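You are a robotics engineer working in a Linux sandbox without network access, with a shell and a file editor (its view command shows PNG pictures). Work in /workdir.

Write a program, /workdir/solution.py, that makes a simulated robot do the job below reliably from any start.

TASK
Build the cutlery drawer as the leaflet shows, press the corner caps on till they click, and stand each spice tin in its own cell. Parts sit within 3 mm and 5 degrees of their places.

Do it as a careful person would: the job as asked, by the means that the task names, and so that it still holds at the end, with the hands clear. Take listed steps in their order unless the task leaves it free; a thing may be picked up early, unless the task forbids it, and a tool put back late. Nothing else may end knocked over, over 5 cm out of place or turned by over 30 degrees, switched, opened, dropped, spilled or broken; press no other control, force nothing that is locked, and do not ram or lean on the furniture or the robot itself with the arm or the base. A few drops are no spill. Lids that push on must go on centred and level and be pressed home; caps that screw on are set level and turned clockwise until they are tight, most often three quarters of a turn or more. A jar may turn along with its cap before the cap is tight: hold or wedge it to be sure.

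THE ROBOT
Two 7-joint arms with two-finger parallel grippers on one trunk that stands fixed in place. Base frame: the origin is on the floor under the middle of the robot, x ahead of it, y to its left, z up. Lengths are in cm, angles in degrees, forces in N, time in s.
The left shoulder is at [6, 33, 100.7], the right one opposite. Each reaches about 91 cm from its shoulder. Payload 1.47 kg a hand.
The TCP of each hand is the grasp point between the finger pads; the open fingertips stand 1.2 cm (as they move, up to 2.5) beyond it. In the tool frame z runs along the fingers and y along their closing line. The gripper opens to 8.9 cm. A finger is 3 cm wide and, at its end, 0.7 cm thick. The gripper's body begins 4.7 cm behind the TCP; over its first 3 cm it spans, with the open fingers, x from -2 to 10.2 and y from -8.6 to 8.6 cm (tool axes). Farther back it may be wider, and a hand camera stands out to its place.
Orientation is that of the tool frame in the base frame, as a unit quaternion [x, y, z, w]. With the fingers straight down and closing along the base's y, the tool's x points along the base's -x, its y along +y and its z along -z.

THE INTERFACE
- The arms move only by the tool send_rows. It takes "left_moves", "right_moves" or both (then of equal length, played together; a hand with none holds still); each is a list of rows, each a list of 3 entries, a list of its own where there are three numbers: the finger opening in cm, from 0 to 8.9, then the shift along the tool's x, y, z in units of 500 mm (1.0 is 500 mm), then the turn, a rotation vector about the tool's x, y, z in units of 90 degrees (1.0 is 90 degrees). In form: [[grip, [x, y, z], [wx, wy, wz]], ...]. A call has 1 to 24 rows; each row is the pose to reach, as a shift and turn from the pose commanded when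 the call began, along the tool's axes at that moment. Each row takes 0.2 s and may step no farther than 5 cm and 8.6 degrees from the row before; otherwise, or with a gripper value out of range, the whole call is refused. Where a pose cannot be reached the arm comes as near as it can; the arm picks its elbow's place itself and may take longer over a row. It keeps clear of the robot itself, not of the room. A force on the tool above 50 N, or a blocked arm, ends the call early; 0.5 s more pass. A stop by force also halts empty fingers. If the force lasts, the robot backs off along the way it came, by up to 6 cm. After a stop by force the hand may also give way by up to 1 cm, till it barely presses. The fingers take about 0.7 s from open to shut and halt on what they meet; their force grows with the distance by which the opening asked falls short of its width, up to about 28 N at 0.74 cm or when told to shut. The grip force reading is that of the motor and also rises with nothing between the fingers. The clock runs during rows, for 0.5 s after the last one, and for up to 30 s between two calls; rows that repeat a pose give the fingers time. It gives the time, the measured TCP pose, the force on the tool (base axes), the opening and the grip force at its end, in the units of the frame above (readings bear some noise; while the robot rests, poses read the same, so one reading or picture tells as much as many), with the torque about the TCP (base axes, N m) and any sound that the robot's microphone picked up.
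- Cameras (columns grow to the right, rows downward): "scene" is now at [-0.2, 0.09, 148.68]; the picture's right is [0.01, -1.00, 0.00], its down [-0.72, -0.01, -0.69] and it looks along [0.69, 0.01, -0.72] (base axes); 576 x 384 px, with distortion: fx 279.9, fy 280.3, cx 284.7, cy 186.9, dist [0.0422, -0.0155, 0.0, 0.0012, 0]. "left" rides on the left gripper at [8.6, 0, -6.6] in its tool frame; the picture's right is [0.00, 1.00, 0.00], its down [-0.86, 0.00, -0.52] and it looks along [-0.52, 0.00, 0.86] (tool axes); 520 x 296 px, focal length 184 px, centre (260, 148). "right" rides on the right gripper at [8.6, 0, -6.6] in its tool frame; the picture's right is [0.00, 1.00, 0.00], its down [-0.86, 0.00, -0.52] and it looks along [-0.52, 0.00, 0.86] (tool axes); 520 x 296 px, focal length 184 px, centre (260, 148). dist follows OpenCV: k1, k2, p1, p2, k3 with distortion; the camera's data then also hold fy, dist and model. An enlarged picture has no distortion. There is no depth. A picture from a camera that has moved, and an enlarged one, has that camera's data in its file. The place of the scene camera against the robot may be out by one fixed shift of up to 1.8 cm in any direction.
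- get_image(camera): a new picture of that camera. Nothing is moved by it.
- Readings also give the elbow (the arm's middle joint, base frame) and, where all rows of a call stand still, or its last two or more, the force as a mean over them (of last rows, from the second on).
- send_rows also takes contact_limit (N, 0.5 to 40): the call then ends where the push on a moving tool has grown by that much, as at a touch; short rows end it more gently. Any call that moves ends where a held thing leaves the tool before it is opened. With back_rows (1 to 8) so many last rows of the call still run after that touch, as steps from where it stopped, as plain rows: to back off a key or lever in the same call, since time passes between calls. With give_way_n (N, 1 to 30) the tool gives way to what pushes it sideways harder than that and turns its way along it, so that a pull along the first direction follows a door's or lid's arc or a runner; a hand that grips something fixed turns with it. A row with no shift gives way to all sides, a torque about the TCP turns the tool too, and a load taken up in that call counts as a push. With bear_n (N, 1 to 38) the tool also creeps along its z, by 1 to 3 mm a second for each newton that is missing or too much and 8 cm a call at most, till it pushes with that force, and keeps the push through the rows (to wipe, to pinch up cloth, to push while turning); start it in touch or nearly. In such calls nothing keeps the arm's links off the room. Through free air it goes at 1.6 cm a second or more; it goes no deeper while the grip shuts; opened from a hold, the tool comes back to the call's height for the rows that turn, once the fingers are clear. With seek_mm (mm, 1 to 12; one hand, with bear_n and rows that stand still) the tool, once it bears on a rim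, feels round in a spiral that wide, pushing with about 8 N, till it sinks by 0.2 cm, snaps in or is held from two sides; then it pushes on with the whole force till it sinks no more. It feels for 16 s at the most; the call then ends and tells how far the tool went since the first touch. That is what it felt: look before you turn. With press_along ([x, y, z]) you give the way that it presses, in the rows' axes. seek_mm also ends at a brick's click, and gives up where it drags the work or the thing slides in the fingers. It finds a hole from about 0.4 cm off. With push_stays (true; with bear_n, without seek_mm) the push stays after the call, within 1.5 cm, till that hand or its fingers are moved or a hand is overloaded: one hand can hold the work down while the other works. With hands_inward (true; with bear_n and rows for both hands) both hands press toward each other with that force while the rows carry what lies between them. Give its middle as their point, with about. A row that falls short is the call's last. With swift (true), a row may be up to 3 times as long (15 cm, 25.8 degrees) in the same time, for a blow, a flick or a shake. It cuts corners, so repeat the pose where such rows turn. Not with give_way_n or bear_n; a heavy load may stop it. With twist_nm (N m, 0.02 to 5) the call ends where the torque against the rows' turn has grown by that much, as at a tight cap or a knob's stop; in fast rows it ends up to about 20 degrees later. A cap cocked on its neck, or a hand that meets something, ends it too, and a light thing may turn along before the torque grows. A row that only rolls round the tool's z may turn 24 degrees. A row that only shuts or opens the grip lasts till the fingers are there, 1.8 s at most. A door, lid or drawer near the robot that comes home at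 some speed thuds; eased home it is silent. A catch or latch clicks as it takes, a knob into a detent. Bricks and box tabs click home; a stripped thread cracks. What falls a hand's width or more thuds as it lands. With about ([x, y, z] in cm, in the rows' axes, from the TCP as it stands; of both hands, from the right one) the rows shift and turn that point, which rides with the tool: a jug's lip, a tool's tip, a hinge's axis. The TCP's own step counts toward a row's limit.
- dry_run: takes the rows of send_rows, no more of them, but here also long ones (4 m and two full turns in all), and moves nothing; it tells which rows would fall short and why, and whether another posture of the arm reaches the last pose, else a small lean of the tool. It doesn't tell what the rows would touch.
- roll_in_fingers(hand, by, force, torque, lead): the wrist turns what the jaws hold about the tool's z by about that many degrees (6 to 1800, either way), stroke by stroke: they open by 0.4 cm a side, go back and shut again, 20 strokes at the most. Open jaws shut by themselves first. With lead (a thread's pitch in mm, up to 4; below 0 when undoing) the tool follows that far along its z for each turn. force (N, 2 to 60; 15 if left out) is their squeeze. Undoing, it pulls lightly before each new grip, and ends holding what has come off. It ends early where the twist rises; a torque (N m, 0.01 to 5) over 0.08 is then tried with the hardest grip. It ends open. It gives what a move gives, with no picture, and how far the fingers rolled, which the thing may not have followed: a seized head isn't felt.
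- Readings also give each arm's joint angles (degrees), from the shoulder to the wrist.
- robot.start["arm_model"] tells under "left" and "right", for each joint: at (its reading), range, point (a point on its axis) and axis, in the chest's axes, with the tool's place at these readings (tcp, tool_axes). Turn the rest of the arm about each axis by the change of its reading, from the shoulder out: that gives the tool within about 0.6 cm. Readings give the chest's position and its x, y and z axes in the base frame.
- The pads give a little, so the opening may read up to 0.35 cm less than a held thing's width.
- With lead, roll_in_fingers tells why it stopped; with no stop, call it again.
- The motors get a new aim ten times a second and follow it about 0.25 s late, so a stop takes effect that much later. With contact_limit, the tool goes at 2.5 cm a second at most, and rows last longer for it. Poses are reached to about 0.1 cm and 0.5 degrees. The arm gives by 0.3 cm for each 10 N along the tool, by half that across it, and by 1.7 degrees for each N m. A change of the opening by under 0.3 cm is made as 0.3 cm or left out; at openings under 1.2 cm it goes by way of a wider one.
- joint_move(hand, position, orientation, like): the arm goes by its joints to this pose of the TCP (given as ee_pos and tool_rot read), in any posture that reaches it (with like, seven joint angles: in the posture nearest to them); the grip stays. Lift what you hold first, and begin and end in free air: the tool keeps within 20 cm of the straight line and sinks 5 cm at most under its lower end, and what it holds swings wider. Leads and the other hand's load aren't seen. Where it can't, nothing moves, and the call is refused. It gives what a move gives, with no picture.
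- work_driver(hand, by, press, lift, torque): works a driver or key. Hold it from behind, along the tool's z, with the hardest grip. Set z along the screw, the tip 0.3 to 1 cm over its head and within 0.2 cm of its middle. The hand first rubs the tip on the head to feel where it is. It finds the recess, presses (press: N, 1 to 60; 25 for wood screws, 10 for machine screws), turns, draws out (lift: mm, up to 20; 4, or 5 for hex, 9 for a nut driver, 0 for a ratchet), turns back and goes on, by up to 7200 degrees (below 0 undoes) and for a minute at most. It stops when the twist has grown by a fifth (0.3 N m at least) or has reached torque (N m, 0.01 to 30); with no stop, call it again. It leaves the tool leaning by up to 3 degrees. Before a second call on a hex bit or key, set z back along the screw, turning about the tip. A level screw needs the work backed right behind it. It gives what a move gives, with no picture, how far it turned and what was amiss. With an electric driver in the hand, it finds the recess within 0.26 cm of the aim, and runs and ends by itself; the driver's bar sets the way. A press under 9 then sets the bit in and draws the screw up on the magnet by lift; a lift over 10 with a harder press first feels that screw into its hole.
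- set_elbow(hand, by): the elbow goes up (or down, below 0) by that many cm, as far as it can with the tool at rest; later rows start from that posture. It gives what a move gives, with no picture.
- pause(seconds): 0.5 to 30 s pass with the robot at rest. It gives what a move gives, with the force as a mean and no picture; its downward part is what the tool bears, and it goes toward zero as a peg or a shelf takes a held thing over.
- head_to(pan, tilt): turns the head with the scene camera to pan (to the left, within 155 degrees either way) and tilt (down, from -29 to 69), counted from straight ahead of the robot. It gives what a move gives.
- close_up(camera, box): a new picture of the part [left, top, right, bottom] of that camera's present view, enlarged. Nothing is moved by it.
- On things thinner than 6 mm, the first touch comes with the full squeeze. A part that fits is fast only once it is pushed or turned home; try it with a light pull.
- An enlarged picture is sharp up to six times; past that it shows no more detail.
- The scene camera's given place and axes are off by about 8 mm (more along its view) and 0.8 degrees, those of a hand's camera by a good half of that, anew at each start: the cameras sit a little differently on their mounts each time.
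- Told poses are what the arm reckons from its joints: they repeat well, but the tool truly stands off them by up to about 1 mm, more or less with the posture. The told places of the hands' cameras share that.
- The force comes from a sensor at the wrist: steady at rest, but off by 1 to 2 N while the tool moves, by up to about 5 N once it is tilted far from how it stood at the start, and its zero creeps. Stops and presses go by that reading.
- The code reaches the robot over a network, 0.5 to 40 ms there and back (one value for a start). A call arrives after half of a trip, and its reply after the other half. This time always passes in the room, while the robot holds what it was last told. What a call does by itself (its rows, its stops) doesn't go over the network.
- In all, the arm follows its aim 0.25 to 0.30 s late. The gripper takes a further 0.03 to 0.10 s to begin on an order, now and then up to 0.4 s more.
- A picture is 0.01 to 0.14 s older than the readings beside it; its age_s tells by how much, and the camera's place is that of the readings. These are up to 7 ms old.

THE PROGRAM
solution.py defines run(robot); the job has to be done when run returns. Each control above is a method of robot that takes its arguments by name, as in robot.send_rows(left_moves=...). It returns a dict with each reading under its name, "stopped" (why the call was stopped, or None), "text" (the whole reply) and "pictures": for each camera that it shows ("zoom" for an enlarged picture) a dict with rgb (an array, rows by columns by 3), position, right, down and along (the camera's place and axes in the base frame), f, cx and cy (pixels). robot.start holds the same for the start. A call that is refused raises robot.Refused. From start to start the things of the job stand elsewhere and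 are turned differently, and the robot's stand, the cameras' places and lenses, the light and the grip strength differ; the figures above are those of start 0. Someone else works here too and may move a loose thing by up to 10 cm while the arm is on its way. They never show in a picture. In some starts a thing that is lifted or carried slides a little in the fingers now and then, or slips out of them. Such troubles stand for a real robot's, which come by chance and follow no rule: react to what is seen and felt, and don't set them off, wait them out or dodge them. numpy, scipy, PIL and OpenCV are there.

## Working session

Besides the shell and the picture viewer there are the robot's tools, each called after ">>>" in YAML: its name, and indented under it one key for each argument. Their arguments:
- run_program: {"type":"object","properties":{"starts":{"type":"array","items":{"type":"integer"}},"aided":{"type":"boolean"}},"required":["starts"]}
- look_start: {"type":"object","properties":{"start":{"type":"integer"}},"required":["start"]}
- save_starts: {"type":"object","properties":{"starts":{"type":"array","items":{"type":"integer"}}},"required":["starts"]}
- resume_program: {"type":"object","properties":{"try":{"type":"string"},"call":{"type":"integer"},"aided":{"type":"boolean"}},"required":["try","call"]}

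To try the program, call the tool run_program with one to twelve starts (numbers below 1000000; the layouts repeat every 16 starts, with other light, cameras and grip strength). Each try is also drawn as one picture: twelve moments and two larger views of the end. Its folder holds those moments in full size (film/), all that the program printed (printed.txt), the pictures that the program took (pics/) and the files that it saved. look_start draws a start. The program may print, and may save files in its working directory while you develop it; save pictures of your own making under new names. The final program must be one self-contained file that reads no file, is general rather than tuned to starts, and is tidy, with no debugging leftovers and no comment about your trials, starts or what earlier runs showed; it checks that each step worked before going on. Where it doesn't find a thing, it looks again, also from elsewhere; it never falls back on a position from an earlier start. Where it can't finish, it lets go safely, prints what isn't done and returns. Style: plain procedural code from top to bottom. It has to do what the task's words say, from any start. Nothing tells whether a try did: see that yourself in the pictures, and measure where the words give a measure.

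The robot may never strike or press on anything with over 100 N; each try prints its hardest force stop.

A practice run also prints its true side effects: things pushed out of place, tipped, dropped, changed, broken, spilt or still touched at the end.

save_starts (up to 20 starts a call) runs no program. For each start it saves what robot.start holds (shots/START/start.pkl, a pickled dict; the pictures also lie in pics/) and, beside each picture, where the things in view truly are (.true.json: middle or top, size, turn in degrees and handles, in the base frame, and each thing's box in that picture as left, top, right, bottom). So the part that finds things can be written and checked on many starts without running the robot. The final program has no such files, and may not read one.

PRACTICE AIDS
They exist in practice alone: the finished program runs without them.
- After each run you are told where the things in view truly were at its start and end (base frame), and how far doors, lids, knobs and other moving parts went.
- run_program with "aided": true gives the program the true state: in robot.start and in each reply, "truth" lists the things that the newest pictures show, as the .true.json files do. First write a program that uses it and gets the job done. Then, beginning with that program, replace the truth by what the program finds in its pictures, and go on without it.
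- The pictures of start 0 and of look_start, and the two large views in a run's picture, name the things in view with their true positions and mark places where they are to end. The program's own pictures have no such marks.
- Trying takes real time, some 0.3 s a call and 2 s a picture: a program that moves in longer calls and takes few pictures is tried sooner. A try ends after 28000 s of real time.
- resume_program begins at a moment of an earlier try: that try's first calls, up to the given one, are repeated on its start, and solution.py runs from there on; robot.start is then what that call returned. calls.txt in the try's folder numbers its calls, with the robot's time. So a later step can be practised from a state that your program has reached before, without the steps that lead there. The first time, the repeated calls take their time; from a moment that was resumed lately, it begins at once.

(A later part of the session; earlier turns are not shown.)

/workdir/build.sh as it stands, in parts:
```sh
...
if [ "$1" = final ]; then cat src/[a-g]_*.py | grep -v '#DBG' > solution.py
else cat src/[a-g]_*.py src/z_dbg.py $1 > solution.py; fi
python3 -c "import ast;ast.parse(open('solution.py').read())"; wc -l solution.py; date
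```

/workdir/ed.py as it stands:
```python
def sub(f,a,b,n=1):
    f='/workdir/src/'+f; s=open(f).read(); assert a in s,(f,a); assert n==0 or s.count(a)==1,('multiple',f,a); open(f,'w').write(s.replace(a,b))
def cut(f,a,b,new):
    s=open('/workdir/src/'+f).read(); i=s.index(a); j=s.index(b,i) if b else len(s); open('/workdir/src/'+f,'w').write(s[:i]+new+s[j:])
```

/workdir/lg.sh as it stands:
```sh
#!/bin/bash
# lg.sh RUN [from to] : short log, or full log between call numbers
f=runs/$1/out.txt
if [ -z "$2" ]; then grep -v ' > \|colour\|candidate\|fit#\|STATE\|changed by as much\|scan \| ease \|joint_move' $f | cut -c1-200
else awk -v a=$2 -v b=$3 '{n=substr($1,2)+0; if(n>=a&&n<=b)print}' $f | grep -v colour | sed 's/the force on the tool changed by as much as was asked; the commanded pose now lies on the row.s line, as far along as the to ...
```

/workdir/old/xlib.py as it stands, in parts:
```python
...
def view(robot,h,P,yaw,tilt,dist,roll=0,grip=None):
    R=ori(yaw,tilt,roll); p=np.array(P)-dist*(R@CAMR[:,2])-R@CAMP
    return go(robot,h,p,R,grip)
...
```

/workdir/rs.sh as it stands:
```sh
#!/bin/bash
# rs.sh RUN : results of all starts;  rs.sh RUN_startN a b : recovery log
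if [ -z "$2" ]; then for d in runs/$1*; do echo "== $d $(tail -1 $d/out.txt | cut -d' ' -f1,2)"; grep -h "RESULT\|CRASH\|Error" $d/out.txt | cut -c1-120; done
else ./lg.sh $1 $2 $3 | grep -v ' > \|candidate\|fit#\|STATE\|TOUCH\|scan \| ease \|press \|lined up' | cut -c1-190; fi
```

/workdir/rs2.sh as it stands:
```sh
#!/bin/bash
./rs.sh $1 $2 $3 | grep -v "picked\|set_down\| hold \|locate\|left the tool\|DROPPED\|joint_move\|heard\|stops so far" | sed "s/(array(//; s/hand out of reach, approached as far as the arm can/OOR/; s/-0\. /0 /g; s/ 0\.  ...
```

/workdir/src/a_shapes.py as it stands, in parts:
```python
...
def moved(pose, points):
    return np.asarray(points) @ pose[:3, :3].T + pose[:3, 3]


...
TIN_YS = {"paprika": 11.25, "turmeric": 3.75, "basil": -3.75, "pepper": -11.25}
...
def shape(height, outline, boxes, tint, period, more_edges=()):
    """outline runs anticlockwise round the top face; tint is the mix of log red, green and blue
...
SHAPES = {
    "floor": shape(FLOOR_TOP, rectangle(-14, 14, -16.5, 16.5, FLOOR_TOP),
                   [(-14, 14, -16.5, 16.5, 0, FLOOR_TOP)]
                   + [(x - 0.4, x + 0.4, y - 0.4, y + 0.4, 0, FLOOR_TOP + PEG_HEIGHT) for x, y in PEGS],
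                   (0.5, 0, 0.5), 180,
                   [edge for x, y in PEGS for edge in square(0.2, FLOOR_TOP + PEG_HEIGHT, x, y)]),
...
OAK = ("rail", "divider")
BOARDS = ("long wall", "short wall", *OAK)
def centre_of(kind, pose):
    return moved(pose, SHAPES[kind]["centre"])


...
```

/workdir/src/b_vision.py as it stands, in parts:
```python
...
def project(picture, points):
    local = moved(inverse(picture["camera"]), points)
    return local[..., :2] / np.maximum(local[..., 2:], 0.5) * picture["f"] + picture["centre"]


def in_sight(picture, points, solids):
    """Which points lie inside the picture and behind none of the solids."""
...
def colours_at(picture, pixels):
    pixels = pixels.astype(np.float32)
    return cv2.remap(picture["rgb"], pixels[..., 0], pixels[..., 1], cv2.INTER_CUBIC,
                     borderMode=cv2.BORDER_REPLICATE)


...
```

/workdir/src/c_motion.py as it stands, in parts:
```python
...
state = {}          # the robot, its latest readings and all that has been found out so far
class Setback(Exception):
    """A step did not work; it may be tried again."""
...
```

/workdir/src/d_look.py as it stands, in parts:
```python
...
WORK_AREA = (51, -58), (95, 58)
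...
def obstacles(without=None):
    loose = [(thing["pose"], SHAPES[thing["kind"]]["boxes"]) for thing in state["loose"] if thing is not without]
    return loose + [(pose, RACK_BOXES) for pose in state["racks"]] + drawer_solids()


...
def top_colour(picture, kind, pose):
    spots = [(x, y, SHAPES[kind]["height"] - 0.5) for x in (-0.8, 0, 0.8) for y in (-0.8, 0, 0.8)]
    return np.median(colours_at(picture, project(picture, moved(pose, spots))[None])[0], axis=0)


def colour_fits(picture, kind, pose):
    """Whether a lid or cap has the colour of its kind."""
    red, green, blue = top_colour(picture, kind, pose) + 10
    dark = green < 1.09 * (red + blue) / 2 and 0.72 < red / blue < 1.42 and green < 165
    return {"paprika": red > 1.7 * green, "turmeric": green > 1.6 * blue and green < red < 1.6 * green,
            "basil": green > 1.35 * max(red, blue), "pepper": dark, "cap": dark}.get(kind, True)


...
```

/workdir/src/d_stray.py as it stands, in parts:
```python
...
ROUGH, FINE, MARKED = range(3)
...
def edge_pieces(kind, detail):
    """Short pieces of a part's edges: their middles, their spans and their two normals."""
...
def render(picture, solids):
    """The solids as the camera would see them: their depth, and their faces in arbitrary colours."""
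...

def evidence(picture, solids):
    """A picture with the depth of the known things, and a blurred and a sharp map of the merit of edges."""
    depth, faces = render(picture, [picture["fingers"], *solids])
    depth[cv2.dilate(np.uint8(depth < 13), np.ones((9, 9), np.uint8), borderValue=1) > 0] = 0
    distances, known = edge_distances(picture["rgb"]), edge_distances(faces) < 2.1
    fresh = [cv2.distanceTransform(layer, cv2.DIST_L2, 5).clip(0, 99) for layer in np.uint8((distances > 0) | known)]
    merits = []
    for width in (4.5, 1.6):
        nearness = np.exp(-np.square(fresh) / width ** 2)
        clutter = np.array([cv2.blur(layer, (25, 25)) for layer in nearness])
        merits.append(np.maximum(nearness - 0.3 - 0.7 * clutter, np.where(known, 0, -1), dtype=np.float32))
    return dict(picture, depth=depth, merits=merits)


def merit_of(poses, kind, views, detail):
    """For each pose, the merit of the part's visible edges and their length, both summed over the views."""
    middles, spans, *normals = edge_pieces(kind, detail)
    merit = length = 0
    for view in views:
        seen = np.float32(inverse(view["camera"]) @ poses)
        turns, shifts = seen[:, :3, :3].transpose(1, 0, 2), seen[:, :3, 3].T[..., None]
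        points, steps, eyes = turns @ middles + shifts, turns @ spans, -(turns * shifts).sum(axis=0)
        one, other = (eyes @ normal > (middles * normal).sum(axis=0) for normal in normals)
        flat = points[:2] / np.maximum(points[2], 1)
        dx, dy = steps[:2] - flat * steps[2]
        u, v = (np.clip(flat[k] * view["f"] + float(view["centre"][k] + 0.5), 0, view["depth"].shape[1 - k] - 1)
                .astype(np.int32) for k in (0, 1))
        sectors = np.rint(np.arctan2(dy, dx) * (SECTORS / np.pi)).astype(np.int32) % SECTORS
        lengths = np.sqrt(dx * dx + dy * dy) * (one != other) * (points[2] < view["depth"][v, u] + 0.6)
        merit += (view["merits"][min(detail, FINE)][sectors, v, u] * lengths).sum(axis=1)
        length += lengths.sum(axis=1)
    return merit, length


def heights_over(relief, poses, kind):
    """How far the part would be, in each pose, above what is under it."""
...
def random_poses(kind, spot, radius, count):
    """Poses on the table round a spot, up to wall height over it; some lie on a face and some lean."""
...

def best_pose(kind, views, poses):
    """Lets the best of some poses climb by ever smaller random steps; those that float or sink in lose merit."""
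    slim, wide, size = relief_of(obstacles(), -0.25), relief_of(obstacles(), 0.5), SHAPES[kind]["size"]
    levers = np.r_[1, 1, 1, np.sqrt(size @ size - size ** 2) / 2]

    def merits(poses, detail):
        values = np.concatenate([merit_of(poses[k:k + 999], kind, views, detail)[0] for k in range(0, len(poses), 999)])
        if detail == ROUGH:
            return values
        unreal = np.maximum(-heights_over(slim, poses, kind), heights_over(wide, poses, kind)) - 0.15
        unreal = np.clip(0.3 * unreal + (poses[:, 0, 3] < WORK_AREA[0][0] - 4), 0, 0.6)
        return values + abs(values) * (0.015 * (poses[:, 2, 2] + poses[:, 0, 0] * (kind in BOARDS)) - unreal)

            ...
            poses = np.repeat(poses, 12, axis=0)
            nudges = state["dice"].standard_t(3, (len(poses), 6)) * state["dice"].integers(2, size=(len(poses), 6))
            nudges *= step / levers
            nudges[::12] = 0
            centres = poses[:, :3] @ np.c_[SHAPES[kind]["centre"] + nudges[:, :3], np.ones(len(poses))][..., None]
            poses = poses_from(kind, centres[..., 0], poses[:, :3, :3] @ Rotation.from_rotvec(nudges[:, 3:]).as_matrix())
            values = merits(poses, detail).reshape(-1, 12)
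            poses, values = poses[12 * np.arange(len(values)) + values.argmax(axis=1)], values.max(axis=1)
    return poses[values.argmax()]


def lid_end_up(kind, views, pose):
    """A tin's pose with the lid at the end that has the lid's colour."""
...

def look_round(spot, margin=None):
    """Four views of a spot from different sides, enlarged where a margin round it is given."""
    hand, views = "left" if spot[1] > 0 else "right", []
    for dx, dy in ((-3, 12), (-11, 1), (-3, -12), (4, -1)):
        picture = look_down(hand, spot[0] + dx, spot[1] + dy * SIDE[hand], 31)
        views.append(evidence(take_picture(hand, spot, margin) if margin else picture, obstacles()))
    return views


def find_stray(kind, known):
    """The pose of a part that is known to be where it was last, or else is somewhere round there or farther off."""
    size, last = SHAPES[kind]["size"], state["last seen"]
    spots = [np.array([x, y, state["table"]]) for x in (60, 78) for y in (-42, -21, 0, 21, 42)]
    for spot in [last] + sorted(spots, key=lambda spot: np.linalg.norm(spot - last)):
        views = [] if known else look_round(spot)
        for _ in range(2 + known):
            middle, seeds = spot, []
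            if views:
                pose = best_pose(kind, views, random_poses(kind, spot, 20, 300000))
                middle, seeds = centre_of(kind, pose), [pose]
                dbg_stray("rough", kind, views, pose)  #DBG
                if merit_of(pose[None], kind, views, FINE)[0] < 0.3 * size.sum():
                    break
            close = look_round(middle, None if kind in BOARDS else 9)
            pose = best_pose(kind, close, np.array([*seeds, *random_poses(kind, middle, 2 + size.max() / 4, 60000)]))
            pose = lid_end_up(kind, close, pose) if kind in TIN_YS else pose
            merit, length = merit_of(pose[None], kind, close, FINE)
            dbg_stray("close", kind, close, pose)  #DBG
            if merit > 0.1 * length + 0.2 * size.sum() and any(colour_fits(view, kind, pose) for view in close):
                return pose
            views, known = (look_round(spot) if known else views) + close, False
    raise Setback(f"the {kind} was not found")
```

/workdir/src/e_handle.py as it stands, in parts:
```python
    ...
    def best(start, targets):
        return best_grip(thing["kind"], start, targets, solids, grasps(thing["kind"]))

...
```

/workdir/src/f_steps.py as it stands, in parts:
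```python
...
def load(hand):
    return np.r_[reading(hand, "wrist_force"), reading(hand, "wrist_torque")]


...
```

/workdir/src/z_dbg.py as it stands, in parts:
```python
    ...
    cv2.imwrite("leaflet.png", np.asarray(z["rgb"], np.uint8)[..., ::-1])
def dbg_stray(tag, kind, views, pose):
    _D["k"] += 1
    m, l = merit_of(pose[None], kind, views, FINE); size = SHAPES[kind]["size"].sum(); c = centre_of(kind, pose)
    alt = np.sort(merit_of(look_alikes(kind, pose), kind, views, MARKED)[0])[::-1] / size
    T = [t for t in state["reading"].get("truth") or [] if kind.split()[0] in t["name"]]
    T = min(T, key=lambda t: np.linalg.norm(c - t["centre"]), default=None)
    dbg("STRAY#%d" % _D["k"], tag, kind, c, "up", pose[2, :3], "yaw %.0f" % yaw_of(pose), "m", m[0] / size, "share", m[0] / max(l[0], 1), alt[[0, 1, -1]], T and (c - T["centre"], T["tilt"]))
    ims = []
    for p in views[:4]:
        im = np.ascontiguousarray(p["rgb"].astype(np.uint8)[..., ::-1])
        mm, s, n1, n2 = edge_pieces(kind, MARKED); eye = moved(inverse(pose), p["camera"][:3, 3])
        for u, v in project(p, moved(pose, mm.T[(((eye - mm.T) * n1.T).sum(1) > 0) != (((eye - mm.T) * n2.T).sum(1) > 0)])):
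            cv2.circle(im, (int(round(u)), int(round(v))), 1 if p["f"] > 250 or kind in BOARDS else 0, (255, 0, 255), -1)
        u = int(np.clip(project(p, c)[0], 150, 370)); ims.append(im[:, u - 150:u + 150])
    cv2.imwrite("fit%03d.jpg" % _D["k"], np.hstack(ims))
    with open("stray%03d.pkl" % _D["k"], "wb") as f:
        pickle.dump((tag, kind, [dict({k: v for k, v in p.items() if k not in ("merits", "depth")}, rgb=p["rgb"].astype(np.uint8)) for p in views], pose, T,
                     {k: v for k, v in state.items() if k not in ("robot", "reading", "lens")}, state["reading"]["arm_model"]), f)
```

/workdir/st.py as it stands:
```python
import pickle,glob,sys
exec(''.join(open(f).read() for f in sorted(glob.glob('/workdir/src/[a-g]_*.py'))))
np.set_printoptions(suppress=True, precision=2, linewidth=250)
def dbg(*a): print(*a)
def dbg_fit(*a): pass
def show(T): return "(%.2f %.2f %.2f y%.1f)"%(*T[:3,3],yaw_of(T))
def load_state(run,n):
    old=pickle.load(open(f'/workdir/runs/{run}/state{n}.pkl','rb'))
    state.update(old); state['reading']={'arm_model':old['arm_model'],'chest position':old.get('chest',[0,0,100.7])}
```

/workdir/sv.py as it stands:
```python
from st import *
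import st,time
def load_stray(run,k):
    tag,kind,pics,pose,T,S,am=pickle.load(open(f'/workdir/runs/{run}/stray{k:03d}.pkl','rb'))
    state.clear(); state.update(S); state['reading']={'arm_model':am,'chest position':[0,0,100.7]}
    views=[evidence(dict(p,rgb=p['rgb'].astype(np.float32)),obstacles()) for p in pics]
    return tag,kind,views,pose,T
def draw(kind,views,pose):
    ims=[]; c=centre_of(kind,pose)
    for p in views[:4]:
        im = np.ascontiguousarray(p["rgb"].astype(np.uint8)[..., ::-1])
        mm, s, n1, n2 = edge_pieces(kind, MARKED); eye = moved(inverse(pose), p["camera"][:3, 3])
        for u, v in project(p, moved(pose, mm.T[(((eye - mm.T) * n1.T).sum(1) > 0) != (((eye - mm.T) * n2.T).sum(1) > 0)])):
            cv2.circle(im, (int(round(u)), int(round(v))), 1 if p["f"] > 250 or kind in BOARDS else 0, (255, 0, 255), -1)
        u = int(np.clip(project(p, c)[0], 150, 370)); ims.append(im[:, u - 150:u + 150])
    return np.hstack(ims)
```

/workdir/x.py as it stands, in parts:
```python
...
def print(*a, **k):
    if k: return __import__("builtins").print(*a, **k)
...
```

```bash
cd /workdir && grep -H "left the tool\|SLID" runs/02[2-7]*/out.txt | grep -v "SETBACK" | sed 's/runs\///; s/\/out.txt//' | cut -c1-150 | grep -v "^022.*SLID" ; echo; grep -h "SETBACK" runs/027*/out.txt | grep -v "left the tool" | sed 's/.*SETBACK//' | cut -c1-110 | sort | uniq -c | sort -rn; grep "fit#.*drawer" runs/027_start8/out.txt | sed -n '14,22p' | cut -c1-140
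```

```text
022_start0:[229 280s]    ! send_rows ['stopped in row 5 (left hand): the held thing left the tool; the commanded pose is now the measured one']
022_start10:[741 917s]    ! send_rows ['stopped in row 6 (right hand): the held thing left the tool; the commanded pose is now the measured one']
022_start2:[267 323s]    ! send_rows ['stopped in row 14 (left hand): the held thing left the tool; the commanded pose is now the measured one']
022_start2:[526 654s]    ! send_rows ['heard: thud', 'stopped in row 12 (left hand): the held thing left the tool; the commanded pose is now the measu
022_start2:[549 688s]    ! send_rows ['heard: thud', 'stopped in row 12 (left hand): the held thing left the tool; the commanded pose is now the measu
022_start8:[476 606s]    ! send_rows ['heard: thud', 'stopped in row 21 (left hand): the held thing left the tool; the commanded pose is now the measu
023_start10:[243 304s] SLID post 0.42 0.86
023_start10:[321 415s] SLID long wall 1.40 0.93
023_start10:[497 637s] SLID rail 0.33 0.96
023_start11:[135 164s] SLID post 0.50 0.27
025_start0:[844 1151s] SLID pepper 0.35 1.00
025_start9:[492 662s] SLID cap 0.46 1.00
027_start10:[136 158s]    ! send_rows ['stopped in row 18 (left hand): the held thing left the tool; the commanded pose is now the measured one']
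027_start10:[257 330s]    ! send_rows ['stopped in row 4 (left hand): the held thing left the tool; the commanded pose is now the measured one']
027_start11:[372 482s] SLID short wall 0.47 1.00
027_start11:[479 664s] SLID rail 0.52 1.00
027_start12:[354 463s] SLID short wall 1.38 0.81
027_start2:[222 292s] SLID post 1.84 0.89
027_start3:[423 616s] SLID long wall 0.31 1.00
027_start5:[215 266s]    ! send_rows ['stopped in row 5 (left hand): the held thing left the tool; the commanded pose is now the measured one']
027_start6:[741 1039s]    ! send_rows ['stopped in row 2 (left hand): the held thing left the tool; the commanded pose is now the measured one']
027_start8:[274 370s] SLID long wall 1.96 0.81
027_start8:[349 479s] SLID long wall 0.66 1.00
027_start8:[369 500s] SLID long wall 0.59 0.79
027_start8:[387 523s] SLID short wall 0.32 1.00

      7  cross rail the drawer is not where it was
      2  front left post it slipped out of the fingers
      2  drawing the floor near the drawer is not where it was
      1  right wall the short wall has slid in the fingers
      1  left divider joint_move was refused: it found no way there; nothing moved
      1  front wall it does not go in
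      1  front left cap the right arm was stopped: stopped in row 4 (right hand): the force on the tool changed by as 
      1  front left cap it slipped out of the fingers
      1  cross rail the left arm was stopped: stopped in row 2 (left hand): the force on the tool changed by as much a
      1  cross rail the left arm was stopped: stopped in row 18 (left hand): the force on the tool passed its limit at
      1  back wall the long wall has slid in the fingers
      1  back right post it slipped out of the fingers
      1  back right cap the left arm was stopped: out of reach
[427 570s]    fit#84 drawer (64.71 -1.06 74.01 y8.7) d [-0.    0.03 -0.02  0.    0.    0.06] 0.98 []
[465 619s]    fit#87 drawer (64.85 -0.96 74.01 y8.7) d [ 0.15  0.09  0.04 -0.   -0.    0.04] 0.97 []
[487 666s]    fit#90 drawer (64.72 -1.08 74.06 y8.6) d [-0.14 -0.11  0.04 -0.   -0.   -0.08] 0.98 []
[549 797s]    fit#96 drawer (64.87 -1.04 74.02 y9.1) d [ 0.15  0.02 -0.    0.    0.    0.41] 0.39 []
[549 797s]    fit#97 drawer (65.14 -3.84 74.02 y11.1) d [ 0.03  0.04 -0.    0.    0.    0.49] 0.39 []
[549 797s]    fit#98 drawer (65.26 -5.26 74.03 y10.4) d [-0.12  0.12  0.01 -0.   -0.   -0.25] 0.36 []
[549 797s]    fit#99 drawer (64.85 -2.13 74.03 y11.2) d [0.06 0.27 0.   0.   0.   0.55] 0.33 []
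[549 797s]    fit#100 drawer (63.36 -4.15 74.02 y10.5) d [-0.28  0.06 -0.01  0.   -0.   -0.17] 0.43 []
[549 797s]    fit#101 drawer (63.63 -5.67 74.03 y10.0) d [-0.3   0.02  0.01 -0.   -0.   -0.65] 0.41 []
```

```bash
cd /workdir; ./rs2.sh 027_start2 420 734 | grep -v rough; grep -l "drawing the floor near the\|joint_move was\|does not go in" runs/027*/out.txt
```

```text
[424 532s] plan cap (76.68 49.17 74.01 y-4.3) 11.13 left [-0.91 0 2.71] [-4.35 65. 0 ] [ 8.88 65. 0 ] True
[433 549s] INJECT cap (74.49 -2.80 84.24 y7.3)
[463 594s] STRAY#90 close cap [88.59 8.1 74.77] up [-0.03 0 -1. ] yaw 74 m 2.77 share 0.41 [3.72 3.72 2.77] None
[463 594s] MOVE cap 0 0.25 55.71 left w 2.70 [87.99 8.27 77.07] [-15.58 45. 0 ] -> [64. 49. 75.5] up [ 0 0. -1.] [-60. 45. 0.]
[491 654s] STRAY#91 close cap [64.09 48.99 74.83] up [ 0.03 -0.01 -1. ] yaw 120 m 2.85 share 0.42 [3.61 3.61 2.85] None
[491 654s] MOVE cap 0 0 41.57 left w 2.70 [62.34 47.98 77.3 ] [30.12 60. 0 ] -> [69. 49.75 75.35] up [ 0 -1. 0.] [ 90. -30. 0.]
[514 694s] STRAY#92 close cap [68.95 49.01 75.56] up [-1. -0.02 0 ] yaw 180 m 1.90 share 0.32 [2.27 2.27 1.74] None
[514 694s] MOVE cap 0 0 18.54 left w 2.70 [68.95 46.45 77.37] [-90.06 -30. 0 ] -> [74. 49. 74.] up [0. 0 1.] [-30. 60. -0.]
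[537 733s] STRAY#93 close cap [73.98 49.08 74.8 ] up [-0.01 0.03 1. ] yaw 150 m 2.78 share 0.41 [2.78 2.78 1.76] None
[537 733s] plan cap (73.98 49.08 74.00 y150.4) 11.22 left [ 0.91 0 2.71] [-29.65 65. 0 ] [ 8.85 65. 0 ] True
[545 750s] ! send_rows ['left OOR: row 22 (row 22: the arm is stretched; short by 2.3 cm and 1.0 degrees)']
[545 750s] SETBACK back right cap the left arm was stopped: out of reach
[579 801s] STRAY#97 close cap [73.94 49.08 74.78] up [-0.01 0.04 1. ] yaw 149 m 2.93 share 0.43 [2.93 2.93 1.91] None
[579 801s] plan cap (73.94 49.08 74.00 y149.2) 11.23 left [ 0.91 0 2.71] [-30.82 65. 0 ] [ 8.8 65. 0 ] True
[606 838s] RESULT back right cap ok 420 186
[613 848s] plan cap (69.22 40.40 74.01 y19.4) 1.74 left [-0.34 0 3.14] [19.4 20. 0 ] [ 8.88 20. 0 ] True
[622 864s] INJECT cap (55.76 -11.25 83.30 y9.1)
[651 904s] STRAY#107 close cap [55.72 -0.66 76.35] up [-0.02 0.02 -1. ] yaw 116 m 3.40 share 0.49 [4.24 4.24 3.4 ] None
[651 904s] MOVE cap 0 0 43.37 left w 2.70 [57.65 0.27 78.87] [ 25.73 -30. 0 ] -> [64. 48.25 75.35] up [0. 1. 0.] [90. 60. -0.]
[676 948s] STRAY#108 close cap [63.99 49.12 75.43] up [ 1. -0.01 0 ] yaw -34 m 2.00 share 0.34 [2.1 2.1 2.08] None
[676 948s] MOVE cap 0 0 17.68 left w 2.70 [63.97 51.68 77.37] [ 90.32 -30. 0 ] -> [69. 49. 74.] up [0. 0 1.] [60. 60. -0.]
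[705 999s] STRAY#109 close cap [69.03 49.04 74.72] up [-0.01 0.04 1. ] yaw 150 m 2.98 share 0.44 [2.98 2.98 1.96] None
[705 999s] plan cap (69.03 49.04 74.00 y149.5) 1.83 left [ 0.34 0 3.14] [-30.48 20. 0 ] [ 8.78 20. 0 ] True
[734 1040s] RESULT front right cap ok 606 128
runs/027_start11/out.txt
runs/027_start2/out.txt
runs/027_start6/out.txt
runs/027_start8/out.txt
```

```bash
cd /workdir && ./rs2.sh 027_start6 673 817 | grep -v rough; echo; ./rs2.sh 027_start11 397 780 | grep -v rough
```

```text
[673 928s] RESULT front right cap ok 551 122
[676 932s] plan cap (57.91 42.48 73.96 y-2.8) 2.83 left [-0.09 0 2.9 ] [-2.83 5. 0 ] [8.99 5. 0 ] True
[684 947s] INJECT cap (53.17 7.35 84.17 y9.0)
[709 975s] STRAY#115 close cap [55.16 9.98 76.37] up [ 0 -0.02 1. ] yaw 104 m 2.53 share 0.41 [2.53 2.53 1.61] None
[709 975s] MOVE cap 20 0 23.40 right w 2.70 [56.11 8.6 78.85] [124.3 45. 0 ] -> [65.61 -0.76 75.58] up [ 0 0 1.] [69.12 45. 0 ]
[738 1025s] STRAY#118 close cap [55.19 10.06 76.3 ] up [-0.01 0.01 1. ] yaw 104 m 2.70 share 0.44 [2.7 2.7 1.82] None
[738 1025s] MOVE cap 20 0 21.86 left w 2.70 [56.09 8.7 79.2 ] [-56.44 -30. 0 ] -> [59. 45. 74.06] up [0. 0 1.] [-30. -30. 0.]
[741 1039s] SETBACK front left cap it slipped out of the fingers
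[768 1075s] STRAY#121 close cap [55.82 10.53 76.33] up [-0.02 -0.01 1. ] yaw 120 m 2.53 share 0.43 [2.53 2.53 1.97] None
[768 1075s] MOVE cap 0 0 13.66 right w 2.70 [56.51 9.36 79.08] [120.41 15. 0 ] -> [65.6 -0.77 75.58] up [0 0 1.] [69.04 15. 0 ]
[794 1120s] STRAY#122 close cap [65.5 -0.82 76.33] up [ 0.03 -0.01 1. ] yaw 68 m 3.25 share 0.47 [3.25 3.25 2.26] None
[794 1120s] plan cap (65.50 -0.82 75.58 y68.3) 5.07 right [0.46 0 3.44] [68.29 20. 0 ] [99.04 20. 0 ] True
[817 1150s] RESULT front left cap ok 673 144

[397 509s] plan rail (69.50 -22.22 74.41 y0.0) 7.63 right [-0.59 0 5.79] [-0.02 36. 0.09] [98.8 36. 0 ] True
[408 529s] INJECT rail (66.74 -8.94 85.30 y57.5)
[429 560s] STRAY#82 close rail [ 69.06 -14.86 82.1 ] up [0 1. -0.03] yaw 43 m 2.27 share 0.34 [2.95 2.95 1.68] [ 0.06, -0.06, 0.1 ]), 90)
[429 560s] MOVE rail 0 0 28.08 right w 6.00 [ 68.81 -15.1 83.28] [43.07 15. 0 ] -> [58. 0 96.01] up [0. 1. 0.] [90. 15. -0.]
[468 645s] STRAY#83 close rail [ 69.41 -22.27 77.58] up [0 0 1.] yaw 0 m 1.81 share 0.32 [1.86 1.86 1.81] [-0.09, 0.03, 0.18]), 0)
[468 645s] plan rail (69.41 -22.27 74.41 y0.2) 8.07 right [-0.59 0 5.79] [ 0.17 36. 0 ] [98.8 36. 0 ] True
[479 664s] SLID rail 0.52 1.00
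[505 693s] RESULT cross rail ok 397 108
[505 693s] plan divider (69.50 -26.27 74.41 y-0.0) 6.14 right [1.61 0 5.79] [ 0.02 36. -0.15] [ 8.83 36. 0 ] True
[515 709s] INJECT divider (66.89 -14.08 86.12 y-21.2)
[557 775s] STRAY#93 close divider [ 71.8 -17.41 77.03] up [-0.01 -0.26 0.96] yaw 6 m 1.50 share 0.28 [1.59 1.44 1.42] [ 0 , -0.01, 0.03]), 16)
[560 789s] draw_out right [2.48 0.28 0 ]
[571 806s] STRAY#94 close divider [ 72.21 -18.03 76.91] up [0 -0.47 0.88] yaw 5 m 1.16 share 0.21 [1.32 1.09 1.04] [-0.09, -0.03, 0.11]), 29)
[574 819s] draw_out right [ 0.23 -2.49 0 ]
[585 836s] STRAY#95 close divider [ 72.28 -19.44 77.03] up [0. 0.01 1. ] yaw 5 m 1.48 share 0.26 [1.56 1.48 1.44] [-0.12, -0.04, 0.03]), 0)
[585 836s] MOVE divider 0 0 7.42 right w 0.80 [ 72.28 -19.44 79.89] [ 4.52 0 0 ] -> [ 69.5 -26.27 74.41] up [0. 0 1.] [0. 0 0.]
[607 878s] STRAY#96 close divider [ 69.54 -26.28 77.47] up [0.01 0.01 1. ] yaw -0 m 1.91 share 0.32 [2. 1.9 1.88] [-0.06, 0.02, 0.07]), 0)
[607 878s] plan divider (69.54 -26.28 74.41 y-0.3) 6.39 right [1.61 0 5.79] [-0.29 36. 0 ] [ 8.74 36. 0 ] True
[646 926s] RESULT left divider ok 505 141
[646 926s] plan divider (69.50 -34.25 74.41 y0.0) 6.19 right [1.61 0 5.79] [ 0.05 36. -0.04] [ 8.75 36. 0 ] True
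[656 941s] INJECT divider (68.23 -23.07 86.08 y-19.1)
[677 972s] STRAY#104 close divider [ 67.97 -22.1 76.83] up [ 0.01 -1. 0 ] yaw 17 m 1.97 share 0.29 [2.15 1.74 1.73] [-0.03, 0 , 0.23]), 90)
[677 972s] MOVE divider 0 0 43.30 right w 6.00 [ 62.96 -23.64 78.99] [17.15 15. 0 ] -> [64. 0 96.01] up [ 0 -1. 0.] [90. 15. 0.]
[716 1060s] STRAY#105 close divider [ 69.68 -26.28 77.77] up [-0.03 0 1. ] yaw 0 m 1.82 share 0.32 [1.94 1.81 1.81] [-0.02, -0.08, 0.37]), 0)
[716 1060s] MOVE divider 0 0 2.29 right w 0.80 [ 69.75 -26.28 80.05] [ 0.29 -1.69 0.04] -> [ 69.5 -26.27 74.41] up [0. 0 1.] [0. 0 0.]
[735 1096s] STRAY#106 close divider [ 69.68 -26.28 77.48] up [-0.01 0 1. ] yaw 0 m 1.81 share 0.31 [1.91 1.8 1.77] [0.08, 0.02, 0.08]), 0)
[735 1096s] plan divider (69.68 -26.28 74.41 y0.1) 6.43 right [1.61 0 5.79] [ 0.07 36. 0 ] [ 8.72 36. 0 ] True
[777 1156s] RESULT middle divider ok 646 131
[777 1156s] plan divider (69.50 -30.22 74.41 y0.0) 3.31 right [1.61 0 5.79] [-0.05 36. 0.27] [ 8.71 36. 0 ] True
```

```bash
cd /workdir && grep -H "drawing the floor near the\|joint_move was\|does not go in" runs/027*/out.txt | cut -c1-130; grep "fit#.*drawer" runs/027_start2/out.txt | awk '{print $1,$5,$6,$8,$(NF-1)}' | tr '\n' ' '; echo; grep "fit#.*drawer" runs/027_start6/out.txt | head -4 | cut -c1-120; ./lg.sh 027_start11 516 530 | grep -v "fit#\|STATE" | cut -c1-190
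```

```text
runs/027_start11/out.txt:[534 738s] SETBACK left divider joint_move was refused: it found no way there; nothing moved
runs/027_start2/out.txt:[108 114s] SETBACK drawing the floor near the drawer is not where it was
runs/027_start6/out.txt:[338 448s] SETBACK front wall it does not go in
runs/027_start8/out.txt:[105 117s] SETBACK drawing the floor near the drawer is not where it was
[108 (68.31 -1.48 y0.4) 0.00 [113 (68.50 -1.43 y0.9) 0.25 [113 (62.77 -2.73 y0.5) 0.98 [118 (62.86 -2.71 y0.3) 1.00 [130 (62.78 -1.03 y8.6) 1.00 [162 (62.83 -1.03 y8.6) 1.00 [194 (62.77 -1.05 y8.6) 1.00 [224 (62.82 -1.06 y8.7) 1.00 [255 (62.79 -1.09 y8.7) 0.99 [281 (62.78 -1.08 y8.7) 0.99 [317 (62.78 -1.09 y8.8) 0.98 [354 (62.76 -1.12 y8.8) 0.98 [390 (62.78 -1.09 y8.8) 0.97 [417 (62.79 -1.14 y8.9) 0.94 [441 (62.80 -1.14 y8.9) 0.99 [558 (62.83 -1.12 y8.8) 0.98 [591 (62.73 -1.15 y8.9) 0.99 [627 (62.77 -1.10 y8.8) 0.98 [720 (62.78 -1.10 y8.7) 0.94 [754 (62.74 -1.08 y8.7) 0.98 [785 (62.77 -1.11 y8.7) 0.95 [813 (62.77 -1.11 y8.8) 1.00 [846 (62.77 -1.13 y8.7) 0.94 
[110 117s]    fit#31 drawer (68.21 -1.16 74.06 y1.4) d [ 0.03  0.    0.   -0.    0.    0.  ] 1.00 []
[122 141s]    fit#32 drawer (64.86 -1.03 74.07 y8.8) d [-0.02 -0.03  0.    0.   -0.    0.03] 0.97 []
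[156 195s]    fit#41 drawer (64.88 -1.04 74.06 y8.8) d [ 0.02 -0.01 -0.    0.   -0.    0.02] 0.99 []
[190 238s]    fit#50 drawer (64.82 -0.86 73.98 y8.9) d [-0.03  0.19  0.03  0.    0.    0.16] 1.00 []
[516 710s] > right 2 [ 68.03 -12.33 91.92] [-19.36 35.94 -0.13] e [-0. -0.04 0.04] [-0.06 -0.07 -0.13] 0.00 [0.3, 0.1, 0.3] [-0.01, 0.05, -0.04] [ -1 27 29 102 -61 42 84]
[516 710s] SETBACK left divider the held thing left the tool
[517 711s] > left 1 [60.01 46.02 98.99] [ 0. 15.17 0.11] e [ 0.01 0.02 -0.01] [0. 0.17 0.11] 3.52 [0.4, 0.3, -0.2] [-0.05, 0.05, -0.01] [ 3 5 -19 112 7 49 -19]
[517 711s] DROPPED [ 66.51 -11.79 89.16]
[518 712s] > right 1 [ 68.01 -12.34 92.55] [-19.36 35.94 -0.13] e [ 0.01 -0.04 0.05] [-0.06 -0.07 -0.13] 0.00 [0.1, 0.1, 0.0] [-0.02, 0.02, -0.04] [ -2 26 29 102 -60 42 84]
[519 714s] > right 9 [59.93 -1.7 95.92] [ 8.93 30.81 -0.31] e [0.03 0. 0.02] [ 0.1 -0.19 -0.31] 8.90 [0.3, -0.2, -0.3] [0.02, 0.02, 0.0] [ -8 19 44 110 -46 35 56]
[521 717s] > right 10 [ 59.49 -23.81 94.9 ] [ 0. 31.1 0.23] e [-0.01 -0.01 0. ] [0. 0.1 0.23] 8.90 [0.1, 0.1, -0.3] [-0.01, -0.01, -0.03] [-30 -1 40 134 -15 17 23]
[523 719s] > right 9 [ 51.51 -12.83 94.85] [ 0. 31.1 0.23] e [ 0.01 -0.03 -0.05] [0. 0.1 0.23] 8.90 [0.3, -0.1, -0.2] [0.02, 0.01, -0.02] [-25 -13 51 141 -11 20 37]
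[525 722s] > right 9 [59.52 0.21 94.81] [ 0. 30.96 -0.12] e [ 0.02 0.01 -0.09] [ 0. -0.04 -0.12] 8.90 [0.1, 0.0, -0.3] [-0.01, -0.02, -0.03] [-12 28 56 105 -61 48 75]
[527 724s] > right 8 [ 66.53 -10.77 94.93] [ 0. 30.96 -0.12] e [0.03 0.03 0.03] [ 0. -0.04 -0.12] 8.90 [0.4, 0.2, -0.2] [-0.04, 0.03, -0.03] [-25 29 56 105 -58 41 61]
[528 724s] STRAY#90 rough divider [ 71.79 -17.45 77.14] up [-0. -0.28 0.96] yaw 7 m 1.59 share 0.33 [1.69 1.59 1.57] (array([-0.01, -0.05, 0.14]), 16)
[529 732s] > right 10 [ 64.81 -29.41 94.87] [ 0. 30.96 -0.12] e [ 0.01 -0.01 -0.03] [ 0. -0.04 -0.12] 8.90 [0.3, -0.3, -0.1] [0.02, 0.03, 0.0] [-62 19 67 121 -45 25 36]
```

```bash
cd /workdir && ./lg.sh 027_start11 531 542 | grep -v "fit#\|STATE" | sed 's/ e \[.*\] \[\([-0-9 ]*\)\]$/ J \1/' | cut -c1-150; ./lg.sh 027_start6 300 339 | grep -v " > \|STATE" | cut -c1-150
```

```text
[531 735s] > right 9 [ 56.84 -18.39 94.91] [ 0. 30.96 -0.12] J -89 8 106 133 -42 24 50
[533 736s] > right 1 [ 56.84 -18.39 94.91] [ 0. 30.96 -0.12] J -89 8 106 133 -42 24 50
[534 738s] > right 6 [ 57.98 -38.01 101.94] [ 0.12 10.21 0.45] J -87 28 95 109 -32 66 16
[534 738s] SETBACK left divider joint_move was refused: it found no way there; nothing moved
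[535 738s] > left 1 [60. 46.03 98.99] [ 0. 15.17 0.11] J  3 5 -19 112 7 49 -19
[536 739s] > right 1 [ 57.97 -38. 101.95] [ 0.12 10.33 0.22] J -87 28 95 109 -32 66 17
[537 743s] > right 14 [59.92 -1.7 95.87] [ 8.81 30.82 -0.16] J -20 25 60 109 -56 40 61
[539 745s] > right 10 [ 59.49 -23.8 94.88] [ 0.12 30.96 0.2 ] J -83 7 92 132 -32 20 36
[541 748s] > right 9 [ 51.49 -12.79 94.88] [ 0.12 30.96 0.32] J -96 14 123 137 -51 31 66
[301 383s] fit#67 long wall (77.11 0.89 75.50 y-81.2) d [ 0.07 -0.06 -0.04 0.01 0.06 -0.22] 0.88 [1. 1.]
[301 383s] locate back wall [ 0.07 -0.06 -0.04 0.01 0.06 -0.22] 0.88
[301 383s] plan long wall (69.42 24.31 74.35 y0.2 lean0.4) 3.64 left [-0.59 0. 5.79] [ 0.3 36. -0.38] [-80.97 36. -0. ] True
[306 389s] fit#68 long wall (69.40 24.30 74.35 y0.2 lean0.3) d [-0.02 -0.01 0. 0.04 -0. -0.02] 1.00 [1. 1.]
[309 394s] picked long wall 0.8 28.6
[312 400s] fit#69 held long wall (52.57 -3.00 86.15 y-80.8) d [-0. 0.06 0.2 -0. -0. 0.24] 0.95 []
[312 400s] hold long wall -0.20 0.95
[314 400s] fit#70 drawer (64.67 -0.90 73.83 y9.1) d [-0.13 0.12 -0.12 0. 0. 0.04] 0.87 []
[317 403s] lined up [-0.09 0.04 -0.05 0.17 0.19 0.1 ]
[318 405s] ease 6.57 [ 0.08 -0.11 -0.2 ] [0.02 0.01 0.01] [-0.1 0.04] 0
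[319 406s] ease 6.28 [ 0.08 -0.11 -0.3 ] [ 0.02 -0. 0.01] [-0.08 0.05] 0
[320 407s] ease 6.11 [ 0.81 -0.03 1.5 ] [0.01 0.19 0.03] [-0.04 0.02] 0
[321 411s] ease 6.05 [-0.02 -0.1 0.4 ] [0.01 0.05 0. ] [0.06 0.01] 1
[322 412s] ease 5.93 [ 0.89 -0.14 1.7 ] [0.01 0.21 0.04] [0. 0.01] 0
[323 416s] ease 5.88 [ 0.07 -0.21 0.3 ] [0.03 0.05 0.04] [ 0.14 -0.05] 1
[324 417s] ease 5.70 [ 0.89 -0.14 1.5 ] [-0.01 0.2 0.04] [ 0.12 -0.03] 0
[325 421s] ease 5.67 [ 0.26 -0.24 0.2 ] [0.01 0.06 0.02] [ 0.26 -0.05] 1
[326 422s] ease 5.40 [ 0.89 -0.14 1.5 ] [0.01 0.22 0.04] [ 0.2 -0.03] 0
[327 425s] ease 5.37 [ 0.12 -0.53 0.7 ] [0. 0.08 0.05] [ 0.32 -0.1 ] 1
[328 427s] ease 4.82 [ 0.99 -0.16 1.8 ] [-0.01 0.23 0.06] [ 0.33 -0.11] 0
[329 430s] ease 4.77 [ 0.08 -0.11 -0.3 ] [0.02 0.01 0. ] [ 0.41 -0.03] 1
[330 432s] ease 4.27 [ 0.81 -0.03 1.7 ] [-0.01 0.2 0.04] [ 0.41 -0.03] 0
[331 435s] ease 4.11 [-1.04 0.47 0.1 ] [0.06 0. 0.08] [ 0.51 -0.05] 1
[332 436s] ease 3.63 [-1.75 1.7 0.6 ] [ 0.07 -0.04 0.07] [ 0.48 -0.03] 0
[334 438s] ease 3.14 [0.01 2.63 2.6 ] [ 0.1 -0.1 0.05] [ 0.44 -0.01] 0
[335 442s] ease 2.93 [-2.88 -0.25 0.7 ] [-0.02 -0.02 -0.06] [ 0.27 -0.04] 1
[337 444s] ease 2.47 [-3.53 -1.16 2.1 ] [ 0.01 -0.18 -0.04] [0.27 0.11] 0
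[338 448s] ease 2.33 [-2.95 -0.74 1. ] [ 0. -0.18 -0.06] [ 0.15 -0.1 ] 1
[338 448s] SETBACK front wall it does not go in
```

```bash
cd /workdir && cat > t11.py <<'E'
from sv import *
import re,collections
out=collections.defaultdict(list)
for f in sorted(glob.glob('runs/02[67]*/stray*.pkl')):
    tag,kind,pics,pose,T,S,am=pickle.load(open(f,'rb'))
    if tag!='close' or kind not in BOARDS or not T or np.linalg.norm(centre_of(kind,pose)-T['centre'])>1: continue
    pts=moved(pose,[(x,0,z) for x in (-10,-5,-2.5,2.5,5,10) for z in (1.5,4.5)])
    for p in pics[:4]:
        p=dict(p,rgb=p['rgb'].astype(np.float32)); state.update(S)
        ok=in_sight(p,pts,obstacles())
        if ok.sum(): out[(kind in OAK,f.split('/')[1])]+=list(colours_at(p,project(p,pts[ok])[None])[0]+10)
for k,v in sorted(out.items()):
    r,g,b=np.array(v).T
    q=lambda a:np.percentile(a,[10,50,90])
    print(k,len(r),'r/b',q(r/b),'r/g',q(r/g),'2g/(r+b)',q(2*g/(r+b)),'g',q(g).round())
E
OMP_NUM_THREADS=1 python3 t11.py
```

```text
(False, '026_start4') 87 r/b [1.03 1.07 1.23] r/g [0.99 1.03 1.09] 2g/(r+b) [0.99 1.01 1.04] g [ 45.  96. 125.]
(False, '027_start1') 357 r/b [0.96 1.02 1.1 ] r/g [0.93 0.97 1.  ] 2g/(r+b) [1.03 1.04 1.07] g [ 63. 120. 145.]
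(False, '027_start12') 44 r/b [0.87 0.91 0.98] r/g [0.88 0.93 0.96] 2g/(r+b) [1.02 1.02 1.07] g [ 37.  70. 108.]
(False, '027_start3') 360 r/b [1.1  1.16 1.28] r/g [1.03 1.07 1.12] 2g/(r+b) [0.99 1.   1.03] g [ 57. 109. 130.]
(False, '027_start5') 313 r/b [1.1  1.15 1.3 ] r/g [1.04 1.07 1.12] 2g/(r+b) [0.99 1.   1.02] g [ 59. 114. 151.]
(False, '027_start6') 43 r/b [1.19 1.24 1.48] r/g [1.09 1.12 1.19] 2g/(r+b) [0.98 0.99 1.04] g [ 43.  88. 107.]
(False, '027_start8') 43 r/b [1.1  1.18 1.29] r/g [1.03 1.07 1.12] 2g/(r+b) [1.   1.01 1.04] g [ 48.  85. 123.]
(True, '027_start11') 478 r/b [1.88 2.06 2.41] r/g [1.27 1.32 1.4 ] 2g/(r+b) [1.   1.02 1.04] g [ 71. 124. 164.]
(True, '027_start7') 311 r/b [1.76 1.93 2.31] r/g [1.24 1.29 1.38] 2g/(r+b) [1.   1.02 1.03] g [ 87. 154. 198.]
```

```bash
cd /workdir && cp -r src src_bak4 && python3 - <<'E'
from ed import sub,cut
sub('d_look.py','''def colour_fits(picture, kind, pose):
    """Whether a lid or cap has the colour of its kind."""
    red, green, blue = top_colour(picture, kind, pose) + 10
    dark = green < 1.09 * (red + blue) / 2 and 0.72 < red / blue < 1.42 and green < 165
    return {"paprika": red > 1.7 * green, "turmeric": green > 1.6 * blue and green < red < 1.6 * green,
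            "basil": green > 1.35 * max(red, blue), "pepper": dark, "cap": dark}.get(kind, True)
''','''def has_colour(kind, rgb):
    """Which colours are those of a kind of lid, board or cap."""
    red, green, blue = np.moveaxis(rgb + 10, -1, 0)
    if kind == "paprika":
        return red > 1.7 * green
    if kind == "turmeric":
        return (green > 1.6 * blue) & (green < red) & (red < 1.6 * green)
    if kind == "basil":
        return green > 1.35 * np.maximum(red, blue)
    if kind in OAK:
        return (red > 1.62 * blue) & (red > 1.18 * green)
    return (green < 1.09 * (red + blue) / 2) & (0.72 * blue < red) & (red < 1.42 * blue) & (green < 165)


def colour_fits(picture, kind, pose):
    return kind not in ("cap", *TIN_YS) or has_colour(kind, top_colour(picture, kind, pose))
''')
sub('d_stray.py','''def evidence(picture, solids):
    """A picture with the depth of the known things, and a blurred and a sharp map of the merit of edges."""
    depth, faces = render(picture, [picture["fingers"], *solids])
''','''def evidence(picture, kind):
    """A picture with the depth of the known things, a blurred and a sharp map of the merit of edges,
    and a map of the merit of colours."""
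    solids = [picture["fingers"], *obstacles()]
    depth, faces = render(picture, solids)
    bare = render(picture, [solid for solid in solids if solid[1] is not SHAPES["floor"]["boxes"]])[0] > 999
    colours = cv2.blur(np.where(has_colour(kind, cv2.blur(picture["rgb"], (2, 2))), bare, -1.0), (3, 3))
''')
sub('d_stray.py','''merits=merits)''','''merits=merits, colours=colours)''')
sub('d_stray.py','''def merit_of(poses, kind, views, detail):
    """For each pose, the merit of the part's visible edges and their length, both summed over the views."""
    middles, spans, *normals = edge_pieces(kind, detail)
''','''def pixels_of(view, points):
    """The rows and columns of points in the camera's frame, and which of them no known thing hides."""
    u, v = (np.clip(points[k] / np.maximum(points[2], 1) * view["f"] + float(view["centre"][k] + 0.5),
                    0, view["depth"].shape[1 - k] - 1).astype(np.int32) for k in (0, 1))
    return v, u, points[2] < view["depth"][v, u] + 0.6


def merit_of(poses, kind, views, detail):
    """For each pose, the merit of what would be seen of the part and the length of its edges, over all views."""
    middles, spans, *normals = edge_pieces(kind, detail)
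    face = np.float32([SHAPES[kind]["size"] * (x, 0, z) for x in np.linspace(-0.43, 0.43, 4) for z in (0.2, 0.8)]).T
''')
sub('d_stray.py','''        flat = points[:2] / np.maximum(points[2], 1)
        dx, dy = steps[:2] - flat * steps[2]
        u, v = (np.clip(flat[k] * view["f"] + float(view["centre"][k] + 0.5), 0, view["depth"].shape[1 - k] - 1)
                .astype(np.int32) for k in (0, 1))
''','''        dx, dy = steps[:2] - points[:2] / np.maximum(points[2], 1) * steps[2]
        v, u, shows = pixels_of(view, points)
''')
sub('d_stray.py','''(one != other) * (points[2] < view["depth"][v, u] + 0.6)
''','''(one != other) * shows
''')
sub('d_stray.py','''        length += lengths.sum(axis=1)
''','''        length += lengths.sum(axis=1)
        if kind in BOARDS and detail != MARKED:
            v, u, shows = pixels_of(view, turns @ face + shifts)
            merit += (view["colours"][v, u] * shows).sum(axis=1)
''')
sub('d_stray.py','''def best_pose(kind, views, poses):
    """Lets the best of some poses climb by ever smaller random steps; those that float or sink in lose merit."""''','''def best_pose(kind, views, poses):
    """Lets the best of some poses climb by ever smaller random steps; those that float or sink in lose merit.
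    Gives the winner and by how much its merit exceeds what chance would give, for each cm of the part's size."""''')
sub('d_stray.py','''    return poses[values.argmax()]
''','''    best = poses[[values.argmax()]]
    return best[0], (merits(best, FINE) - 0.1 * merit_of(best, kind, views, FINE)[1])[0] / size.sum()
''')
sub('d_stray.py','''(poses[:, 0, 3] < WORK_AREA[0][0] - 4), 0, 0.6)''','''(poses[:, 0, 3] < WORK_AREA[0][0] - 4), 0, 0.8)''')
sub('d_stray.py','''def look_round(spot, margin=None):''','''def look_round(kind, spot, margin=None):''')
sub('d_stray.py','''if margin else picture, obstacles()))''','''if margin else picture, kind))''')
cut('d_stray.py','''        views = [] if known else look_round(spot)''',None,'''        views = [] if known else look_round(kind, spot)
        for _ in range(2 + known):
            middle, seeds = spot, []
            if views:
                pose, surplus = best_pose(kind, views, random_poses(kind, spot, 20, 300000))
                middle, seeds = centre_of(kind, pose), [pose]
                dbg_stray("rough", kind, views, pose, surplus)  #DBG
                if surplus < 0.05:
                    break
            close = look_round(kind, middle, None if kind in BOARDS else 9)
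            seeds += list(random_poses(kind, middle, 2 + SHAPES[kind]["size"].max() / 4, 60000))
            pose, surplus = best_pose(kind, close, np.array(seeds))
            pose = lid_end_up(kind, close, pose) if kind in TIN_YS else pose
            dbg_stray("close", kind, close, pose, surplus)  #DBG
            if surplus > (0.7 if kind in BOARDS else 0.25) and any(colour_fits(view, kind, pose) for view in close):
                return pose
            views, known = (look_round(kind, spot) if known else views) + close, False
    raise Setback(f"the {kind} was not found")
''')
sub('d_stray.py','''    size, last = SHAPES[kind]["size"], state["last seen"]
''','''    last = state["last seen"]
''')
sub('z_dbg.py','def dbg_stray(tag, kind, views, pose):','def dbg_stray(tag, kind, views, pose, surplus):')
sub('z_dbg.py','''"m", m[0] / size, "share", m[0] / max(l[0], 1), alt[[0, 1, -1]],''','''"S", surplus, alt[[0, 1]],''')
E
sed -i 's/,obstacles()) for p in pics/,kind) for p in pics/' sv.py
cat > t12.py <<'E'
from sv import *
fs=sorted(glob.glob('runs/%s*/stray*.pkl'%sys.argv[1]))
fs=[f for f in fs if eval(sys.argv[2],dict(zip(('tag','kind'),pickle.load(open(f,'rb'))[:2]),BOARDS=BOARDS,f=f))][int(sys.argv[3])::2]
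for f in fs:
    run,k=f.split('/')[1],int(f[-7:-4]); tag,kind,views,pose,T=load_stray(run,k)
    spot=state['last seen'] if tag=='rough' else centre_of(kind,pose)
    p,s=best_pose(kind,views,random_poses(kind,spot,*((20,300000) if tag=='rough' else (2+SHAPES[kind]['size'].max()/4,60000))))
    e=lambda p:'%.1f'%np.linalg.norm(centre_of(kind,p)-T['centre']) if T else '?'
    print(run[9:],k,tag,kind,'old',e(pose),'new',e(p),'S %.2f'%s,flush=True)
E
for i in 0 1; do OMP_NUM_THREADS=1 python3 t12.py 027 "kind in BOARDS and (tag=='rough' or 'start8' in f)" $i > o$i.txt 2>&1 & done; wait; cat o0.txt o1.txt | sort | tr '\n' ';'
```

```text
1 64 rough long wall old 0.1 new 0.1 S 3.53;1 73 rough long wall old 0.1 new 0.0 S 1.92;1 83 rough short wall old 0.1 new 0.1 S 1.88;1 92 rough short wall old 0.1 new 0.3 S 1.67;11 103 rough divider old 0.3 new 0.3 S 1.97;11 113 rough divider old 1.0 new 1.0 S 1.99;11 81 rough rail old 7.5 new 0.4 S 1.80;11 90 rough divider old 0.2 new 0.2 S 1.79;11 92 rough divider old 0.2 new 0.2 S 1.73;12 76 rough short wall old 0.2 new 0.2 S 1.93;3 62 rough long wall old 0.2 new 0.2 S 3.42;3 71 rough long wall old 0.1 new 0.2 S 2.55;3 80 rough short wall old 0.1 new 0.1 S 2.52;3 89 rough short wall old 0.1 new 0.2 S 2.54;5 100 rough short wall old 0.2 new 0.2 S 2.16;5 74 rough long wall old 0.3 new 0.3 S 2.90;5 83 rough long wall old 0.3 new 0.2 S 1.48;5 91 rough short wall old 0.2 new 0.2 S 2.79;6 72 rough long wall old 0.1 new 0.2 S 1.41;7 102 rough divider old 0.3 new 0.3 S 2.07;7 111 rough divider old 0.4 new 0.4 S 1.85;7 84 rough rail old 0.3 new 0.2 S 1.54;7 93 rough divider old 1.4 new 1.3 S 1.55;8 67 rough long wall old 0.2 new 0.2 S 1.57;8 68 close long wall old 0.1 new 0.1 S 1.65;8 88 rough rail old 18.0 new 0.2 S 2.01;8 89 close rail old 13.7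 new 0.1 S 1.79;8 91 rough rail old 12.5 new 0.2 S 1.36;8 92 close rail old 13.5 new 0.2 S 1.08;8 93 close rail old 16.4 new 14.6 S -0.20;8 94 rough rail old 12.4 new 7.2 S 0.19;8 95 close rail old 14.2 new 8.2 S 0.22;
```

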